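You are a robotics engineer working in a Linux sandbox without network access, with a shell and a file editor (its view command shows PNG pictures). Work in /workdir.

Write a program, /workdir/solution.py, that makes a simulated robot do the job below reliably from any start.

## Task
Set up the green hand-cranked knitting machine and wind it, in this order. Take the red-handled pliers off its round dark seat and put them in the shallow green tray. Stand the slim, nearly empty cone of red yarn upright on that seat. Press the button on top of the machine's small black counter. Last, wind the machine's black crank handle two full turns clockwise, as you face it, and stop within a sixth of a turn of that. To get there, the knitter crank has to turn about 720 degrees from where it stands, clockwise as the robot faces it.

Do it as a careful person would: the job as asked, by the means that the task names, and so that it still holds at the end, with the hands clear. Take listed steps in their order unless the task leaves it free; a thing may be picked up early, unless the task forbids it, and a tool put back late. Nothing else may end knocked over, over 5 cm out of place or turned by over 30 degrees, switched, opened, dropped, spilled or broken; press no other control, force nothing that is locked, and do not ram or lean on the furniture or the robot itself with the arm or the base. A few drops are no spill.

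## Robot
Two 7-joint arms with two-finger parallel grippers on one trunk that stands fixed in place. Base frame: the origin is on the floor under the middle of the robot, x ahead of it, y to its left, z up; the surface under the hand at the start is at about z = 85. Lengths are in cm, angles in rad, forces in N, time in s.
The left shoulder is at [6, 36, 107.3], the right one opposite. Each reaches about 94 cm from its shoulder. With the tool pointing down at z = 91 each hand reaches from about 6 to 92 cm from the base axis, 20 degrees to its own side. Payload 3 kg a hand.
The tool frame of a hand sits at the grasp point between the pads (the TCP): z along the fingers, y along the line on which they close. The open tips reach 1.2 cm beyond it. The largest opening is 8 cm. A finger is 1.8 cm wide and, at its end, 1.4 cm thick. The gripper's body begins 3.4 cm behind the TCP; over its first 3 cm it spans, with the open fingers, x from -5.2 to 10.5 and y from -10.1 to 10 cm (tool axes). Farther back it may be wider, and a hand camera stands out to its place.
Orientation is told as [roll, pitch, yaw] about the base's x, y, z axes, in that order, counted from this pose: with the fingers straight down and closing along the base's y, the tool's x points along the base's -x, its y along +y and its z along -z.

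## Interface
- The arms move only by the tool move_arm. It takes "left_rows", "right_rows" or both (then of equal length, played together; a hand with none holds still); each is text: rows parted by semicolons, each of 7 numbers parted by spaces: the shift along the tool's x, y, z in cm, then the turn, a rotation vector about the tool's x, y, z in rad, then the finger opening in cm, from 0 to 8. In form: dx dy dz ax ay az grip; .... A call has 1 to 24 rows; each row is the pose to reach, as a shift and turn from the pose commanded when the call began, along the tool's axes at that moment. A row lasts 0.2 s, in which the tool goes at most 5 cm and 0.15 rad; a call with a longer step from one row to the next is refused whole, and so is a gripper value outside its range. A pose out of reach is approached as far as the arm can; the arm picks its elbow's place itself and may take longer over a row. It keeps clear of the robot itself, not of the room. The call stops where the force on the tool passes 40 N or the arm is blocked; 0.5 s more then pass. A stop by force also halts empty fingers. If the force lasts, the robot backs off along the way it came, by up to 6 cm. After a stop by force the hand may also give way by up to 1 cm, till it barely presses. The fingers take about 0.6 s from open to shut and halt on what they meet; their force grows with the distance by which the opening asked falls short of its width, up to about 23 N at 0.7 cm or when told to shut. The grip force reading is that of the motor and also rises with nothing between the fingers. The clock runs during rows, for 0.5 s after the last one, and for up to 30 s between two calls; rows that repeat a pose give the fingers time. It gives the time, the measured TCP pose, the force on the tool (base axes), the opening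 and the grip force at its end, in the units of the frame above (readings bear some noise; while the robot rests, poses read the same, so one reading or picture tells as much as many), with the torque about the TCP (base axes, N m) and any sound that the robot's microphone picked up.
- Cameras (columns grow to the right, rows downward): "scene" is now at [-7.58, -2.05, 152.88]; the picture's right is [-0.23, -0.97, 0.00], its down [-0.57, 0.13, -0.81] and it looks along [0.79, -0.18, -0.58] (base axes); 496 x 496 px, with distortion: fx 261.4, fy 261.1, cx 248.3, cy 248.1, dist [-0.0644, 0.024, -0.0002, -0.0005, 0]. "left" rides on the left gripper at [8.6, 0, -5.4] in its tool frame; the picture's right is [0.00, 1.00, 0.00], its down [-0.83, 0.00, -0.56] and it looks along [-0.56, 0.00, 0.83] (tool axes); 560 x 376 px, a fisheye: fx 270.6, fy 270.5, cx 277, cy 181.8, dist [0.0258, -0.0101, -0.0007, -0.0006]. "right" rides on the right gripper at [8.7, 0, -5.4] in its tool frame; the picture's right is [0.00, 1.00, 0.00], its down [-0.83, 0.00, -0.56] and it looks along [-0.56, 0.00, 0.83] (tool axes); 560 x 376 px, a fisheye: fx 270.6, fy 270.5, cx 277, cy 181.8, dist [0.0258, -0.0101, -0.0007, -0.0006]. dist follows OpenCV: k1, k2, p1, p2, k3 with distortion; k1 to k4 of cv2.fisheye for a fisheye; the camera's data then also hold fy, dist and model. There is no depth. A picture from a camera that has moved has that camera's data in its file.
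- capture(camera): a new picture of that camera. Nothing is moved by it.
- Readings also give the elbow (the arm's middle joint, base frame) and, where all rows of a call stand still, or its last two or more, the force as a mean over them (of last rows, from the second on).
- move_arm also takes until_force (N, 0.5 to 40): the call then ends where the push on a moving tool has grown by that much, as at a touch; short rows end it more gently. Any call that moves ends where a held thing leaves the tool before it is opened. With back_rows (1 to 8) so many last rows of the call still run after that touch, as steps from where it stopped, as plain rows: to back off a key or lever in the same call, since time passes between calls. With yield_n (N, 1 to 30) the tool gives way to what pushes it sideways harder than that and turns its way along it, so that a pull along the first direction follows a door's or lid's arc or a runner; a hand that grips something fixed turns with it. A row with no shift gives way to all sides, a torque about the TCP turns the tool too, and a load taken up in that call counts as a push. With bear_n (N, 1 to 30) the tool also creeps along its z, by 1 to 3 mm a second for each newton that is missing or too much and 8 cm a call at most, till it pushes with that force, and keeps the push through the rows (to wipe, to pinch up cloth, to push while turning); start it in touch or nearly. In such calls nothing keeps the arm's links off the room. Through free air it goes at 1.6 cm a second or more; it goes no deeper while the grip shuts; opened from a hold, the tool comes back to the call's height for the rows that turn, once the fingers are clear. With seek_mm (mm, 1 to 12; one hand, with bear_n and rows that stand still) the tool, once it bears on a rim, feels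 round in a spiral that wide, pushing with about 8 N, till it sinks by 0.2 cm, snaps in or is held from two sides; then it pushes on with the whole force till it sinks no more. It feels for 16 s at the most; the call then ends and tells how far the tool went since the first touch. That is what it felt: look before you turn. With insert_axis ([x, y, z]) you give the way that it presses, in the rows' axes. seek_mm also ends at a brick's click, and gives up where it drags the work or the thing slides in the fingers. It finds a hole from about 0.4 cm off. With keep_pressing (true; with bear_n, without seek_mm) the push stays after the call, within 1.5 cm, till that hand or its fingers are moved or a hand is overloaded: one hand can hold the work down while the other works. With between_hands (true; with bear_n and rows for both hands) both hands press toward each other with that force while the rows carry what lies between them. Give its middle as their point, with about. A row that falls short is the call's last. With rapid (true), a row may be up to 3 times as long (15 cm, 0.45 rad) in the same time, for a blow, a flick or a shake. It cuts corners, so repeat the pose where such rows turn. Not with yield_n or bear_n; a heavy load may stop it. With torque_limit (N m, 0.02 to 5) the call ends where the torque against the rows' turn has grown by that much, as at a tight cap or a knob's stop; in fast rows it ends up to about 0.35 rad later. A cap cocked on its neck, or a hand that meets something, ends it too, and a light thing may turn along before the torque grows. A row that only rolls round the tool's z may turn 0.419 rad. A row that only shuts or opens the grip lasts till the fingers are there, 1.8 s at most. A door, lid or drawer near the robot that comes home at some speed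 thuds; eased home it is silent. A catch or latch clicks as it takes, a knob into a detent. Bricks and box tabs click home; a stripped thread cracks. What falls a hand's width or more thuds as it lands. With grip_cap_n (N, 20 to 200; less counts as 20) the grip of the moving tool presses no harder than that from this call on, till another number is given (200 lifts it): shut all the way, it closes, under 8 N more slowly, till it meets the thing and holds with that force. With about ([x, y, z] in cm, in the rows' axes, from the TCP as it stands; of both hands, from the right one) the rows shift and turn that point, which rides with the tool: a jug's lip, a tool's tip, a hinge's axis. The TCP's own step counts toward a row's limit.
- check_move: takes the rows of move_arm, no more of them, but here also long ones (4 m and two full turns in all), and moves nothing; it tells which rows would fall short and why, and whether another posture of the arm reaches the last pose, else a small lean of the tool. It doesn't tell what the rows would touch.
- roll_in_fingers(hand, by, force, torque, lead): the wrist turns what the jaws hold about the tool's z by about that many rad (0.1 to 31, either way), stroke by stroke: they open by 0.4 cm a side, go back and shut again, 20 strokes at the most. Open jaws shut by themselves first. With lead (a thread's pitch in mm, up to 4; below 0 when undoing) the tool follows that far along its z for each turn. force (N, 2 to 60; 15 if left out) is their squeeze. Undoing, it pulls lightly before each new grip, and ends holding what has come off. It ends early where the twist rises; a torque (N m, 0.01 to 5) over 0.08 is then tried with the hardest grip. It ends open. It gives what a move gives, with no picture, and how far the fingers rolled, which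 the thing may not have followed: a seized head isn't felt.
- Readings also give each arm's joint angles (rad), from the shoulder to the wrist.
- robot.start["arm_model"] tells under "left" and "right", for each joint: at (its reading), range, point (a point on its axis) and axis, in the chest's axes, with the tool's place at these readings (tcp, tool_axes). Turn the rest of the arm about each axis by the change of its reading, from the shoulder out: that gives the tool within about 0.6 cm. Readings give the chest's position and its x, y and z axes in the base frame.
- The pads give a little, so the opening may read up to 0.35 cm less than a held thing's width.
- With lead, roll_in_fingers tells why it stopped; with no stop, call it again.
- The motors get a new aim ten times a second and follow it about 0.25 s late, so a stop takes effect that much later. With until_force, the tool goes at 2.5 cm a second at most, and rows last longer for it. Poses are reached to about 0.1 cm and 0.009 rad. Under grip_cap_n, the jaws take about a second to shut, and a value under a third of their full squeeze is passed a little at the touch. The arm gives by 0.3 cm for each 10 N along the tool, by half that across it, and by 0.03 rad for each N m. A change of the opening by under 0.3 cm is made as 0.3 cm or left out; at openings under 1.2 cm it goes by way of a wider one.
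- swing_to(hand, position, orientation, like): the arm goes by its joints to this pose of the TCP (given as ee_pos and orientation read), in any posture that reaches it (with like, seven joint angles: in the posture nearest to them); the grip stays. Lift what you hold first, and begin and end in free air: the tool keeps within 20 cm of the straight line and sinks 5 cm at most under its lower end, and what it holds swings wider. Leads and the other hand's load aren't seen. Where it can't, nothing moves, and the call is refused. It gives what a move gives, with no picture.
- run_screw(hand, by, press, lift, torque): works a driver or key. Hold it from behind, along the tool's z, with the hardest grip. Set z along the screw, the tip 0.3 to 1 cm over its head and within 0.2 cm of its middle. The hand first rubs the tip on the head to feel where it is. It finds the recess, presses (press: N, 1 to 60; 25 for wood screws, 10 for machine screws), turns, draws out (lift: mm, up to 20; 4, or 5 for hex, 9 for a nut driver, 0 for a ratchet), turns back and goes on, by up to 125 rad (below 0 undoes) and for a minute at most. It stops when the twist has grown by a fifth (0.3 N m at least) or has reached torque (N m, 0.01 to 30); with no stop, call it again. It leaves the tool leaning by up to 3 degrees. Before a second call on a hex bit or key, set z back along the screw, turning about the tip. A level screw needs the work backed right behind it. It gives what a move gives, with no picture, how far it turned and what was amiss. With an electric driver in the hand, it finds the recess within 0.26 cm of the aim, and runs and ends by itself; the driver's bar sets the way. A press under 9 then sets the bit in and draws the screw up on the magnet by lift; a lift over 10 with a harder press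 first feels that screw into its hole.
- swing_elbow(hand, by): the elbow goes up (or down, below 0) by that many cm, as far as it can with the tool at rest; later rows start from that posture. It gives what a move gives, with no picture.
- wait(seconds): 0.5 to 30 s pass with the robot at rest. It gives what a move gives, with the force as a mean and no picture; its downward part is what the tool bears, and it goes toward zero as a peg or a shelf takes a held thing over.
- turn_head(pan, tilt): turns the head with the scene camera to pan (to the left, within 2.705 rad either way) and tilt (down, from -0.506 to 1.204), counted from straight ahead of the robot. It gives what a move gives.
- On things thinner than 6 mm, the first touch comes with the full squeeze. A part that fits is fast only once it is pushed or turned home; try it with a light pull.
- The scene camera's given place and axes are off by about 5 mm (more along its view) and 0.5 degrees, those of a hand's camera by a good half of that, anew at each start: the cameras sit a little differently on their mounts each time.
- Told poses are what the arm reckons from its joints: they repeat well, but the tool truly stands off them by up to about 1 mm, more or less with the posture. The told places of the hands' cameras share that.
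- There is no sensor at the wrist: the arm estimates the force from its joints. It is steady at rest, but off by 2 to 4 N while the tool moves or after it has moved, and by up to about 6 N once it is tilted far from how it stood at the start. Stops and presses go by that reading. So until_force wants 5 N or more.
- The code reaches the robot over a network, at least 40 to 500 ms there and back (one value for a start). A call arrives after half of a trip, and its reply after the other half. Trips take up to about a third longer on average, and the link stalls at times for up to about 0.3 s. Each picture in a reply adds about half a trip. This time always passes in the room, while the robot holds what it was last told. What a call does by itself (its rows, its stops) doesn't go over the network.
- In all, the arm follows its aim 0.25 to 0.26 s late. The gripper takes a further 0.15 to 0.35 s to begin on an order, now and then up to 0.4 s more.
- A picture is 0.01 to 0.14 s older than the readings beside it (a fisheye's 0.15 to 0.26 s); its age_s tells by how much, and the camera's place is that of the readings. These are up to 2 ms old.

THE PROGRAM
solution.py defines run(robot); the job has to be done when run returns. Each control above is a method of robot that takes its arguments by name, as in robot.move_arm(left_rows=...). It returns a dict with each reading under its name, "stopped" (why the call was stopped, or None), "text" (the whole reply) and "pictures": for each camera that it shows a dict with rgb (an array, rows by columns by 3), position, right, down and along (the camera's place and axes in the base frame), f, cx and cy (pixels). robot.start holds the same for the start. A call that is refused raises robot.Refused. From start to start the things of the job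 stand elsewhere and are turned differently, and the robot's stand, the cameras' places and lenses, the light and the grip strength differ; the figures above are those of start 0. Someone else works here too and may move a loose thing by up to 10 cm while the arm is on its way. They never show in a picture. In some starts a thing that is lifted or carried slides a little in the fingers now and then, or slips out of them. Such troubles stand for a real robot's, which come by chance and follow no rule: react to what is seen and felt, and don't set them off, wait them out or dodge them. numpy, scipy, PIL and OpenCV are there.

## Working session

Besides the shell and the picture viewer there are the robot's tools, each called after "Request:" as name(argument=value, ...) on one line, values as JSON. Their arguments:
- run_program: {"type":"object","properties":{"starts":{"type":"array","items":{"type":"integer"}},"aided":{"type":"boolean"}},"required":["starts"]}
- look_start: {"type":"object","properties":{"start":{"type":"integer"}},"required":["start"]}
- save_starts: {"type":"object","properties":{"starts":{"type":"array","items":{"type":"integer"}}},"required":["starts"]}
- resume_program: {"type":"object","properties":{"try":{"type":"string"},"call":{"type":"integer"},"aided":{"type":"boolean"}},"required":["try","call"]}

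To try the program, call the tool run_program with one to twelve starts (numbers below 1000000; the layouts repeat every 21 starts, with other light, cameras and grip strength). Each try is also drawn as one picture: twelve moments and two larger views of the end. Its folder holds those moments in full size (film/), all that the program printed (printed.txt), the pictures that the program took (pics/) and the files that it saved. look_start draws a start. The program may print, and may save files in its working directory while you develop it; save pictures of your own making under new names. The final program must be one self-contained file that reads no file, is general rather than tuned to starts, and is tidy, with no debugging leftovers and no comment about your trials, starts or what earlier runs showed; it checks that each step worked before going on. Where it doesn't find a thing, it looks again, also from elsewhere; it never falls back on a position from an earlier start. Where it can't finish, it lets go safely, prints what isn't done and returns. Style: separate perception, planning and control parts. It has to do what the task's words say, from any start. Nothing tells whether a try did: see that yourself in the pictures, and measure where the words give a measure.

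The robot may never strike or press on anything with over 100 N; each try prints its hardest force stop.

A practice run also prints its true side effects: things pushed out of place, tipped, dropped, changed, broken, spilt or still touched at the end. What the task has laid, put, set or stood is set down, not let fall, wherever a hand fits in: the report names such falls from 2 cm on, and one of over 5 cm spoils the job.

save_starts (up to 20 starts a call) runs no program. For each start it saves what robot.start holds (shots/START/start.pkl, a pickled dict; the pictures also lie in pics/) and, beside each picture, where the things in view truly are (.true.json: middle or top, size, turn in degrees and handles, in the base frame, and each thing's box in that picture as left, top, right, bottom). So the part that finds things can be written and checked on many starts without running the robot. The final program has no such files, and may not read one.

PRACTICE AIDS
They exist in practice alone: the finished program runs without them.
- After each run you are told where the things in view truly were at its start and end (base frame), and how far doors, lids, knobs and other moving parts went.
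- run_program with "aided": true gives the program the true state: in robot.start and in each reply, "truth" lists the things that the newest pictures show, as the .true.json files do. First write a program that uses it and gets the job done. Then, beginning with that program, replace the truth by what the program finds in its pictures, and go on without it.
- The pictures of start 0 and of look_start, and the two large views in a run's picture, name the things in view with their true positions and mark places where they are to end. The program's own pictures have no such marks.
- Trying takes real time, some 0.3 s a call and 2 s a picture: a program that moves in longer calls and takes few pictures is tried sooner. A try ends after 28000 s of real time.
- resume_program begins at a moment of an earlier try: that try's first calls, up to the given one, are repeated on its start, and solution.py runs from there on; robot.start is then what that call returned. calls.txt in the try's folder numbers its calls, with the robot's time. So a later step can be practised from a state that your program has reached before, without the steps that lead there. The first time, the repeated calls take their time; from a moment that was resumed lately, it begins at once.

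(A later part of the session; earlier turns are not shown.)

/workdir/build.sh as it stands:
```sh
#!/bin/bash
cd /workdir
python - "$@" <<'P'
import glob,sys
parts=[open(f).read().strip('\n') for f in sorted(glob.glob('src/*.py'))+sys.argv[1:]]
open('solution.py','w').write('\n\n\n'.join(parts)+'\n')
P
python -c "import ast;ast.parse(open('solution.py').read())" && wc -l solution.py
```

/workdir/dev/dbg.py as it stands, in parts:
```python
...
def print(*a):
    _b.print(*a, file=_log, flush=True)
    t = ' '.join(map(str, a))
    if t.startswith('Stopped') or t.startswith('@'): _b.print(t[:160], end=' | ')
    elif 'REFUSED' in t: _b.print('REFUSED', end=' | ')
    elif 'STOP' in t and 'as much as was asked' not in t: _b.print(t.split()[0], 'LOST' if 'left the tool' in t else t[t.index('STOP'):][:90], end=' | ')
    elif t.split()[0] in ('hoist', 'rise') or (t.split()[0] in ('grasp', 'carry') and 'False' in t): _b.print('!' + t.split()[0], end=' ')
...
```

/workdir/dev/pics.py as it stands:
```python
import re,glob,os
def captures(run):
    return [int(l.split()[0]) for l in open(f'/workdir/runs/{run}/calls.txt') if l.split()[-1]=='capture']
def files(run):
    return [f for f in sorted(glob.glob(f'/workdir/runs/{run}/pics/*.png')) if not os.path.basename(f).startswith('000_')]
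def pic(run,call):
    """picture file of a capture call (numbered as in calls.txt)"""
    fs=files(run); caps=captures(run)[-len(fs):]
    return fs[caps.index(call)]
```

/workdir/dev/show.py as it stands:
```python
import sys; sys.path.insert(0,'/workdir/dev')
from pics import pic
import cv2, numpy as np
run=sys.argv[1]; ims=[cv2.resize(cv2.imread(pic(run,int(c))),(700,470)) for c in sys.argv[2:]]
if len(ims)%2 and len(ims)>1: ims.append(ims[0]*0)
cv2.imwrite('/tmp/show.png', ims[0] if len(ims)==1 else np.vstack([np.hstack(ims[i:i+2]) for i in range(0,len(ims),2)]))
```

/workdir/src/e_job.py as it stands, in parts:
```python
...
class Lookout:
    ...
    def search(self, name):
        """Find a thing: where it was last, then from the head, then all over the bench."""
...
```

```bash
cd /workdir && echo == 3; grep -A34 -m1 "@go l carry x0.3" runs/045_start3/log.txt | grep -v swing_to| cut -c1-170; echo == 45;  grep -A26 "@go l shift" runs/045_start45/log.txt | grep -v swing_to | cut -c1-190
```

```text
== 3
@go l carry x0.3 sk0 t7 r4 sp0.02 ([85.3, 27.7, 87.6], 130.0, 9)
   #44 move_arm l n=1 t=84.5 p=[84.04, 27.47, 100.24] o=[0.07, -0.103, -0.869] F=[0.7, 1.8, -0.5] gap=7.99/0.1
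   #45 capture left
spot pliers True [84.89 27.08 87.3 ] rpy [  0.   0. 131.] spread 0.00
   #46 move_arm l n=4 t=86.2 p=[84.39, 27.35, 92.27] o=[0.07, -0.103, -0.869] F=[0.9, 1.8, 0.6] gap=7.99/0.0
   #47 capture left
spot pliers True [84.92 27.03 87.3 ] rpy [  0.   0. 131.] spread 0.01
   #48 move_arm l n=11 t=89.3 p=[84.69, 27.25, 88.35] o=[0.07, -0.103, -0.869] F=[0.2, 1.9, -0.4] gap=7.99/0.0
   #49 move_arm l n=11 t=92.3 p=[84.68, 27.17, 88.38] o=[0.07, -0.103, -0.878] F=[0.1, 1.5, -0.7] gap=4.92/13.6
   #50 move_arm l n=2 t=93.6 p=[84.68, 27.17, 88.38] o=[0.07, -0.103, -0.878] F=[0.3, 1.4, -0.6] gap=4.88/27.3
grasp left pliers  -> True (0.2s)
   #51 move_arm l n=3 t=95.0 p=[84.73, 27.23, 91.95] o=[0.072, -0.105, -0.878] F=[-0.4, 2.1, -1.5] gap=3.93/0.1 STOP stopped in row 3 (left hand): the held thing left the
carry left pliers  -> False (0.1s)
   #52 wait l n=1 t=96.2 p=[84.72, 27.23, 91.94] o=[0.072, -0.105, -0.878] F=[-0.3, 2.0, -1.6] gap=0.0/20.9
   #53 move_arm l n=6 t=98.1 p=[83.97, 27.47, 103.92] o=[0.072, -0.105, -0.878] F=[0.4, 0.5, -1.3] gap=0.0/20.4
   #54 move_arm l n=2 t=99.8 p=[83.97, 27.5, 103.95] o=[0.072, -0.105, -0.878] F=[0.2, 0.4, -1.3] gap=7.99/0.0
let_go left pliers  -> None (0.0s)
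   #55 capture left
      true pliers [85.3, 27.7, 87.6] 128.0 8
spot pliers True [85.   27.02 87.3 ] rpy [  0.   0. 128.] spread 0.01
best_plan  3 -> ('left', array([ 0.12,  0.9 ,  0.02,  0.88, -0.06,  1.31, -0.77]), ['grip [0.2  0.05 0.95] op 8.0 w 4.9']) (1.1s)
@go l carry x0.2 sk0 t4 r4 sp0.01 ([85.3, 27.7, 87.6], 128.0, 8)
   #57 move_arm l n=1 t=103.3 p=[84.5, 26.92, 100.22] o=[0.07, -0.003, -0.911] F=[0.4, 1.5, -0.6] gap=7.99/0.0
   #58 capture left
spot pliers True [84.95 27.05 87.3 ] rpy [  0.   0. 128.] spread 0.01
   #59 move_arm l n=4 t=105.0 p=[84.64, 27.13, 92.28] o=[0.07, 0.009, -0.911] F=[1.2, 1.5, 0.5] gap=7.99/0.2
   #60 capture left
spot pliers True [84.9  27.08 87.3 ] rpy [  0.   0. 128.] spread 0.01
   #61 move_arm l n=13 t=108.5 p=[84.79, 27.17, 88.29] o=[0.07, -0.003, -0.902] F=[0.2, 1.1, 0.8] gap=7.99/0.0
   #62 move_arm l n=11 t=111.4 p=[84.8, 27.18, 88.26] o=[0.07, -0.002, -0.902] F=[0.4, 0.7, 0.8] gap=4.92/15.7
   #63 move_arm l n=2 t=112.9 p=[84.8, 27.18, 88.26] o=[0.068, -0.002, -0.902] F=[0.0, 0.6, 1.4] gap=4.92/27.7
grasp left pliers  -> True (0.2s)
   #64 move_arm l n=3 t=114.7 p=[84.7, 27.22, 91.92] o=[0.068, -0.002, -0.902] F=[0.9, 1.0, -0.4] gap=0.0/20.1 STOP stopped in row 3 (left hand): the held thing left the 
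== 45
@go l shift x4.6 sk27 t15 r3 sp0.48 ([88.6, 29.7, 87.9], 88.0, 7)
   #30 move_arm l n=1 t=59.9 p=[86.56, 33.86, 100.1] o=[0.063, 0.263, -2.272] F=[-0.7, -0.8, 0.5] gap=8.0/0.0
   #31 capture left
spot pliers True [86.78 29.67 87.3 ] rpy [ 0.  0. 75.] spread 0.47
   #32 move_arm l n=4 t=61.5 p=[87.32, 33.79, 92.19] o=[0.056, 0.257, -2.283] F=[1.0, -0.2, 0.6] gap=8.0/0.0
   #33 capture left
spot pliers True [86.68 29.67 87.3 ] rpy [ 0.  0. 75.] spread 0.47
   #34 move_arm l n=11 t=64.6 p=[87.72, 34.32, 88.25] o=[0.052, 0.26, -2.292] F=[0.4, -0.3, 2.5] gap=7.98/0.0
   #35 move_arm l n=18 t=67.6 p=[87.78, 34.24, 88.27] o=[0.051, 0.262, -2.29] F=[0.5, -1.1, 3.8] gap=5.17/0.3 STOP stopped in row 9 (left hand): the held thing left the tool; the commanded p
   #36 move_arm l n=2 t=69.0 p=[87.83, 34.31, 88.3] o=[0.049, 0.26, -2.29] F=[0.0, -0.9, 1.7] gap=2.35/23.5 STOP stopped in row 2 (left hand): the held thing left the tool; the commanded pos
grasp left pliers  -> True (0.1s)
   #37 move_arm l n=12 t=72.0 p=[80.8, 34.49, 88.3] o=[0.051, 0.262, -2.99] F=[0.9, -0.7, 0.0] gap=2.31/22.9
   #38 move_arm l n=1 t=72.9 p=[80.86, 34.49, 87.92] o=[0.052, 0.263, -2.988] F=[0.0, 0.5, 3.6] gap=2.31/23.3
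   #39 move_arm l n=13 t=74.2 p=[80.86, 34.48, 87.92] o=[0.047, 0.264, -2.99] F=[0.6, -0.6, 1.5] gap=2.31/23.5 STOP stopped in row 3 (left hand): the force on the tool changed by as much as 
   #40 move_arm l n=2 t=75.8 p=[80.87, 34.48, 87.91] o=[0.047, 0.255, -2.99] F=[0.4, -0.7, 1.3] gap=6.22/0.1
   #41 move_arm l n=6 t=77.7 p=[79.25, 34.49, 99.67] o=[0.047, 0.255, -2.99] F=[0.9, -1.1, -0.5] gap=6.22/0.0
   #42 move_arm l n=2 t=79.1 p=[79.29, 34.53, 99.69] o=[0.047, 0.255, -2.988] F=[0.7, -1.6, -0.2] gap=8.0/0.1
let_go left pliers  -> None (0.0s)
   #43 capture left
      true pliers [76.5, 32.9, 86.5] 10.0 6
spot pliers False [75.92 33.44 85.8 ] rpy [ 0.  0. 10.] spread 0.02
   #45 capture left
spot tray True [72.92 48.92 85.  ] rpy [0. 0. 2.] 
search tray -> None (0.3s)
```

```bash
cd /workdir && cat > dev/lifts.py <<'E'
import glob,re,numpy as np
rows=[]
for f in sorted(glob.glob('runs/*/log.txt')):
    L=open(f).read().split('\n'); true=None; spot=None
    for i,l in enumerate(L):
        if 'true pliers' in l: true=l.strip()[12:]
        if l.startswith('spot pliers True'): spot=l[17:]
        if re.match(r'grasp \w+ pliers  -> True',l):
            prev=[x for x in L[:i] if 'move_arm' in x or ' wait ' in x][-1]; nxt=[x for x in L[i:i+6] if 'move_arm' in x][:2]
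            g=lambda x:(float(re.search(r'p=\[[^,]*,[^,]*, ([\d.]+)',x)[1]),*map(float,re.search(r'gap=([\d.-]+)/([\d.-]+)',x).groups()))
            if len(nxt)<2: continue
            a,b,c=g(prev),g(nxt[0]),g(nxt[1])
            if a[1]>4 and b[0]>a[0]+1:
                rows.append((f[5:-8],a,b,c,true,spot,re.search(r'o=(\[.*?\])',prev)[1]))
n=0
for r in rows:
    if r[2][2]<8 or r[2][1]<3: n+=1; print(r[0],r[1],r[2],r[4],r[5],r[6])
print(n,len(rows), sum(1 for r in rows if not (r[2][2]<8 or r[2][1]<3) and (r[3][2]<8 or r[3][1]<3)))
for r in rows:
    if not (r[2][2]<8 or r[2][1]<3) and r[5] and ' 87.3 ' in r[5]: print('ok',r[0],r[1],r[4],r[5],r[6])
E
python dev/lifts.py
```

```text
009_start31 (88.88, 4.86, 42.9) (94.02, 1.12, 0.2) [81.8, 5.1, 87.9] 90.0 1 None [0.068, -0.097, -1.578]
010_start14 (87.2, 4.88, 29.2) (93.04, 0.0, 15.3) [57.8, 27.8, 87.9] -159.0 16 [58.23 27.19 87.39] rpy [  10.  -17. -159.] spread 0.03 [0.0, 0.299, 0.375]
010_start14 (86.78, 4.92, 29.0) (93.43, 3.93, 0.1) [41.6, 23.3, 86.2] -163.0 1 [42.09 22.78 86.2 ] rpy [   0.    0. -163.] spread 0.00 [0.0, 0.0, 0.302]
010_start5 (87.2, 4.76, 27.8) (93.66, 3.77, 0.1) [44.5, 32.7, 86.2] -35.0 1 [45.21 33.   86.2 ] rpy [  0.   0. -35.] spread 0.01 [0.072, 0.312, -0.59]
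010_start5 (87.48, 4.66, 28.2) (90.03, 1.77, 0.1) [44.5, 32.7, 86.2] -35.0 1 [45.19 32.88 86.2 ] rpy [  0.   0. -34.] spread 0.00 [0.145, 0.204, -0.569]
010_start5 (87.42, 4.69, 28.1) (90.15, 3.71, 0.0) [44.9, 33.2, 86.2] -35.0 1 [45.46 33.51 86.2 ] rpy [  0.   0. -35.] spread 0.02 [0.143, 0.208, -0.592]
010_start9 (86.53, 4.95, 35.5) (93.45, 0.0, 24.3) [40.7, 14.3, 85.8] -157.0 179 [40.87 15.2  85.8 ] rpy [   0.    0. -157.] spread 0.01 [0.002, 0.422, 0.4]
011_start39 (88.66, 4.92, 38.7) (93.62, 0.74, 0.0) [81.6, 2.7, 87.9] -92.0 1 [82.29  2.95 87.9 ] rpy [  0.   0. -92.] spread 0.00 [-0.005, 0.628, 1.538]
011_start39 (88.55, 4.88, 38.4) (93.82, 3.89, 0.1) [81.5, 2.5, 87.9] -89.0 1 [82.18  2.87 87.9 ] rpy [  0.   0. -89.] spread 0.01 [0.002, 0.515, 1.592]
011_start39 (88.54, 4.92, 39.3) (93.9, 3.92, 0.0) [81.6, 2.5, 87.9] -90.0 1 [82.35  2.82 87.9 ] rpy [  0.   0. -90.] spread 0.00 [0.002, 0.621, 1.569]
013_start48 (88.6, 4.86, 40.2) (97.62, 0.0, 31.9) [79.7, -1.1, 87.9] 105.0 1 [79.5  -1.34 87.9 ] rpy [  0.   0. 105.] spread 0.02 [-0.004, -0.213, -1.306]
015_start51 (88.8, 4.81, 28.8) (93.95, 1.34, 0.0) [78.1, 5.1, 87.9] -109.0 1 [78.8   4.76 87.9 ] rpy [   0.    0. -110.] spread 0.01 [0.072, -0.002, -1.911]
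016_start48 (88.6, 4.86, 40.7) (93.78, 0.0, 13.9) [79.7, -1.1, 87.9] 105.0 1 [79.52 -1.38 87.9 ] rpy [  0.   0. 105.] spread 0.02 [0.004, -0.213, -1.303]
019_start14 (86.75, 5.28, 26.7) (93.83, 0.0, 22.3) [44.0, 11.8, 85.8] 158.0 1 [44.02 11.1  85.8 ] rpy [  0.   0. 158.] spread 0.01 [0.07, 0.0, -0.382]
019_start45 (88.59, 4.77, 22.4) (93.69, 3.8, 0.0) [94.3, 25.4, 87.9] 154.0 1 [93.59 24.79 87.9 ] rpy [  0.   0. 153.] spread 0.02 [-0.002, 0.626, 2.683]
019_start45 (88.94, 4.85, 22.2) (93.97, 0.0, 17.9) [79.6, 36.7, 88.3] 125.0 172 [80.33 37.23 89.  ] rpy [  2.  -8. 126.] spread 0.00 [0.002, 0.143, -0.946]
019_start5 (88.98, 4.86, 28.1) (94.39, 3.88, 0.1) [81.7, -5.3, 87.9] -127.0 1 [82.47 -5.58 87.9 ] rpy [   0.    0. -127.] spread 0.02 [-0.072, -0.206, 0.939]
019_start9 (86.82, 4.75, 34.8) (93.58, 3.78, 0.1) [42.7, 32.5, 86.2] 98.0 1 [41.88 33.04 86.2 ] rpy [ 0.  0. 98.] spread 0.01 [0.002, 0.004, 1.703]
031_start20 (87.66, 5.01, 26.9) (97.09, 4.02, 0.0) [67.1, 18.4, 87.6] -62.0 168 [66.57 17.43 87.2 ] rpy [  1. -10. -62.] spread 0.03 [-0.108, 0.003, -0.883]
031_start20 (86.82, 4.82, 25.4) (91.65, 3.88, 0.1) [54.5, 14.7, 86.2] -41.0 179 [54.19 13.71 86.2 ] rpy [  0.   0. -42.] spread 0.01 [-0.004, 0.0, -0.724]
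031_start6 (88.57, 4.86, 39.7) (91.71, 3.89, 0.0) [79.7, -1.1, 87.9] 105.0 1 [79.16 -1.37 87.9 ] rpy [  0.   0. 106.] spread 0.00 [-0.005, -0.208, -1.288]
033_start1 (88.31, 6.0, 34.9) (97.93, 0.0, 28.6) [63.1, 34.4, 89.0] 2.0 26 [63.31 35.29 87.4 ] rpy [ -5. -12.   2.] spread 0.01 [-0.085, 0.731, 3.131]
033_start16 (87.99, 4.84, 42.9) (94.74, 3.85, 0.0) [59.6, 2.7, 88.3] -8.0 18 [59.66  3.87 88.05] rpy [ -6. -18.  -8.] spread 0.10 [0.009, -0.204, -0.148]
035_start20 (86.88, 4.86, 26.1) (91.85, 3.79, 0.3) [60.1, 13.1, 86.2] -10.0 1 [60.47 13.86 86.2 ] rpy [  0.   0. -14.] spread 0.14 [0.0, -0.099, -0.243]
035_start6 (86.79, 4.82, 39.2) (91.67, 0.0, 30.2) [47.7, 16.4, 86.2] 62.0 1 [47.1  17.04 86.2 ] rpy [ 0.  0. 62.] spread 0.00 [-0.002, 0.002, 1.082]
035_start6 (86.8, 4.82, 39.2) (91.7, 0.0, 31.9) [47.7, 16.1, 86.2] 60.0 1 [47.05 16.73 86.2 ] rpy [ 0.  0. 61.] spread 0.01 [-0.005, 0.005, 1.059]
040_start16 (86.78, 4.9, 42.3) (91.67, 2.04, 0.0) [52.3, 27.2, 86.2] -113.0 1 [53.38 27.01 86.2 ] rpy [   0.    0. -113.] spread 0.02 [-0.007, 0.002, -1.975]
040_start8 (88.48, 4.92, 19.9) (91.58, 2.64, 0.0) [78.7, -20.3, 87.9] -79.0 1 [ 79.11 -19.97  87.9 ] rpy [  0.   0. -79.] spread 0.00 [-0.002, 0.0, 1.759]
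043_start129 (88.64, 4.8, 43.5) (91.77, 2.16, 0.1) [92.9, 21.1, 87.9] 138.0 1 [92.58 20.72 87.9 ] rpy [  0.   0. 139.] spread 0.02 [0.002, 0.629, 2.419]
043_start3 (87.97, 4.85, 27.1) (93.58, 0.0, 21.8) [81.5, 28.9, 87.3] 5.0 12 [81.5  29.73 87.52] rpy [ -2. -14.   5.] spread 0.02 [-0.007, -0.347, 0.087]
044_start129 (87.28, 4.8, 42.4) (95.08, 1.97, 0.0) [71.5, 50.1, 87.5] 174.0 11 [71.24 49.07 87.28] rpy [  7. -11. 174.] spread 0.05 [0.005, 0.201, -0.093]
044_start18 (88.76, 4.96, 25.6) (91.63, 4.26, 0.0) [78.3, 2.1, 87.9] -70.0 1 [80.04  2.45 87.9 ] rpy [  0.   0. -83.] spread 0.47 [-0.002, 0.633, 1.681]
045_start3 (88.38, 4.88, 27.3) (91.95, 3.93, 0.1) [85.3, 27.7, 87.6] 130.0 9 [84.92 27.03 87.3 ] rpy [  0.   0. 131.] spread 0.01 [0.07, -0.103, -0.878]
045_start3 (88.26, 4.92, 27.7) (91.92, 0.0, 20.1) [85.3, 27.7, 87.6] 128.0 8 [84.9  27.08 87.3 ] rpy [  0.   0. 128.] spread 0.01 [0.068, -0.002, -0.902]
34 322 14
ok 017_start66 (88.3, 4.82, 23.8) [85.9, 26.2, 87.7] 110.0 9 [85.05 26.01 87.3 ] rpy [  0.   0. 110.] spread 0.04 [0.07, -0.105, -1.232]
ok 019_start45 (88.41, 4.83, 21.9) [86.6, 23.2, 87.5] 122.0 168 [87.44 23.7  87.3 ] rpy [  0.   0. 124.] spread 0.07 [0.068, -0.215, -0.991]
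ok 031_start16 (87.98, 4.9, 42.2) [79.5, 3.7, 87.6] 150.0 6 [79.41  2.72 87.3 ] rpy [  0.   0. 151.] spread 0.06 [-0.004, 0.213, 2.63]
ok 033_start20 (87.84, 4.72, 26.6) [72.1, 7.7, 88.8] -49.0 10 [72.85  7.82 87.3 ] rpy [  0.   0. -48.] spread 0.14 [0.003, 0.002, -0.836]
ok 044_start20 (88.21, 4.9, 26.7) [75.3, 3.0, 87.4] -84.0 7 [76.97  2.67 87.3 ] rpy [  0.   0. -99.] spread 0.52 [0.064, -0.004, -1.73]
ok 044_start41 (88.28, 4.79, 26.0) [74.5, 0.1, 87.5] -53.0 6 [75.71  0.26 87.3 ] rpy [  0.   0. -53.] spread 0.00 [0.071, 0.005, -0.929]
ok 045_start108 (87.93, 4.78, 24.4) [84.8, 27.9, 87.6] 132.0 8 [84.37 27.41 87.3 ] rpy [  0.   0. 133.] spread 0.00 [-0.004, -0.208, -0.827]
ok 045_start129 (87.93, 4.82, 42.7) [84.1, 28.6, 87.5] 134.0 5 [83.51 27.9  87.3 ] rpy [  0.   0. 134.] spread 0.05 [-0.002, -0.098, -0.81]
ok 045_start3 (88.24, 4.88, 27.1) [85.6, 28.3, 87.6] 133.0 7 [85.25 27.63 87.3 ] rpy [  0.   0. 134.] spread 0.03 [0.066, -0.099, -0.812]
ok 045_start66 (87.91, 4.78, 23.8) [84.6, 28.2, 87.6] 132.0 8 [83.92 27.56 87.3 ] rpy [  0.   0. 133.] spread 0.04 [-0.005, -0.108, -0.827]
```

```bash
cd /workdir && python dev/show.py 045_start3 45 47 55 60
```

```text
(no output)
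```

View /tmp/show.png

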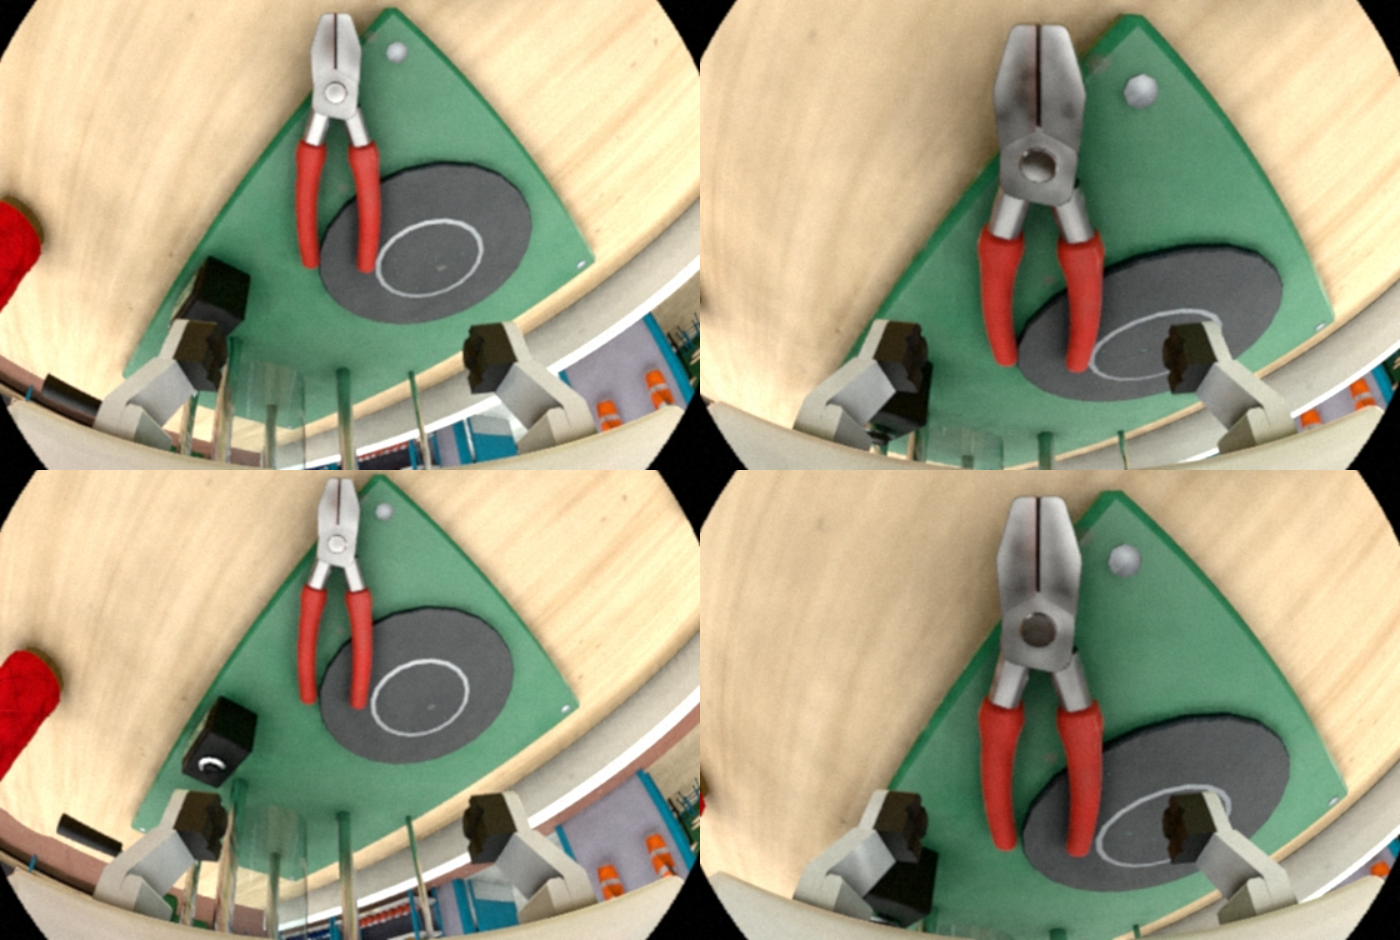

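```bash
cd /workdir && ./build.sh && awk 'length>120{print FILENAME": "FNR}' solution.py; grep -n -i "truth\|open(\|print(\|debug\|start [0-9]\|layout\|trial\|TODO" solution.py; python - <<'E'
import ast,re,collections
s=open('solution.py').read(); t=ast.parse(s)
names=set()
for n in ast.walk(t):
    if isinstance(n,(ast.FunctionDef,ast.ClassDef)): names.add(n.name)
    elif isinstance(n,ast.Name) and isinstance(n.ctx,ast.Store): names.add(n.id)
    elif isinstance(n,ast.alias): names.add((n.asname or n.name).split('.')[0])
print([n for n in names if len(re.findall(r'\b'+re.escape(n)+r'\b',s))<2])
E
sed -n 1,30p solution.py; (python dev/pl7.py 0 2 4 5 6 7 8 9 > /tmp/a.txt & python dev/pl7.py 10 11 12 13 14 15 17 19 > /tmp/b.txt; wait); cat /tmp/a.txt /tmp/b.txt; cp solution.py old/solution_046.py; cp -r src old/src_046
```

```text
2157 solution.py
2154:            print(f"Stopped: {reason}. Not done: " + "; ".join(name for name, _ in steps[number:]) + ".")
['__call__', 'run', '__mul__']
"""Set up the hand-cranked knitting machine and wind it.

Pliers from the seat into the tray, the yarn cone onto the seat, the counter's
button pressed, the crank wound two turns clockwise.

Parts: geometry and shapes, perception, planning, control, and the job itself.
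Lengths are in cm, angles in rad, forces in N; places are in the base frame.
"""
import itertools
from dataclasses import dataclass, replace
from functools import partial

import cv2
import numpy as np
from scipy.spatial.distance import cdist
from scipy.spatial.transform import Rotation

# =============================================================================
# Geometry and shapes
# =============================================================================

X, _, Z = np.eye(3)
HANDS = ("left", "right")
OTHER = {"left": "right", "right": "left"}
FINGERS_DOWN = np.diag([-1.0, 1.0, -1.0])


def unit(v):
    v = np.asarray(v, float)
    return v / np.maximum(np.linalg.norm(v, axis=-1, keepdims=True), 1e-9)
0: pliers l x-0.1 h5.1 n15 (2s) | cone r x0.0 h6.1 n31 (3s) |
2: pliers l x0.3 h5.1 n28 (2s) | cone l x0.0 h4.1 n13 (1s) |
4: pliers r x0.2 h5.1 n22 (2s) | cone r x0.0 h4.1 n30 (5s) |
5: pliers r x0.3 h5.1 n28 (2s) | cone l x0.0 h4.1 n11 (1s) |
6: pliers l x0.3 h5.1 n20 (2s) | cone l x0.0 h4.1 n11 (1s) |
7: pliers r x0.2 h5.1 n21 (2s) | cone r x0.0 h4.1 n16 (1s) |
8: pliers r x0.2 h5.1 n21 (2s) | cone r x0.0 h4.1 n17 (1s) |
9: pliers l x0.2 h5.1 n25 (3s) | cone l x0.0 h4.1 n19 (3s) |
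10: pliers l x0.5 h5.1 n22 (2s) | cone l x0.0 h4.1 n19 (1s) |
11: pliers l x0.3 h5.1 n28 (2s) | cone l x0.0 h4.1 n14 (1s) |
12: pliers l x0.3 h5.1 n30 (2s) | cone l x0.0 h4.1 n13 (1s) |
13: pliers l x0.1 h5.1 n22 (2s) | cone l x0.0 h4.1 n21 (1s) |
14: pliers r x0.1 h5.1 n22 (3s) | cone l x0.0 h4.1 n14 (1s) |
15: pliers l x0.5 h5.1 n24 (2s) | cone l x0.0 h4.1 n23 (1s) |
17: pliers l x0.3 h5.1 n25 (2s) | cone l x0.0 h4.1 n21 (1s) |
19: pliers r x0.3 h5.1 n27 (2s) | cone r x0.0 h4.1 n27 (2s) |
```

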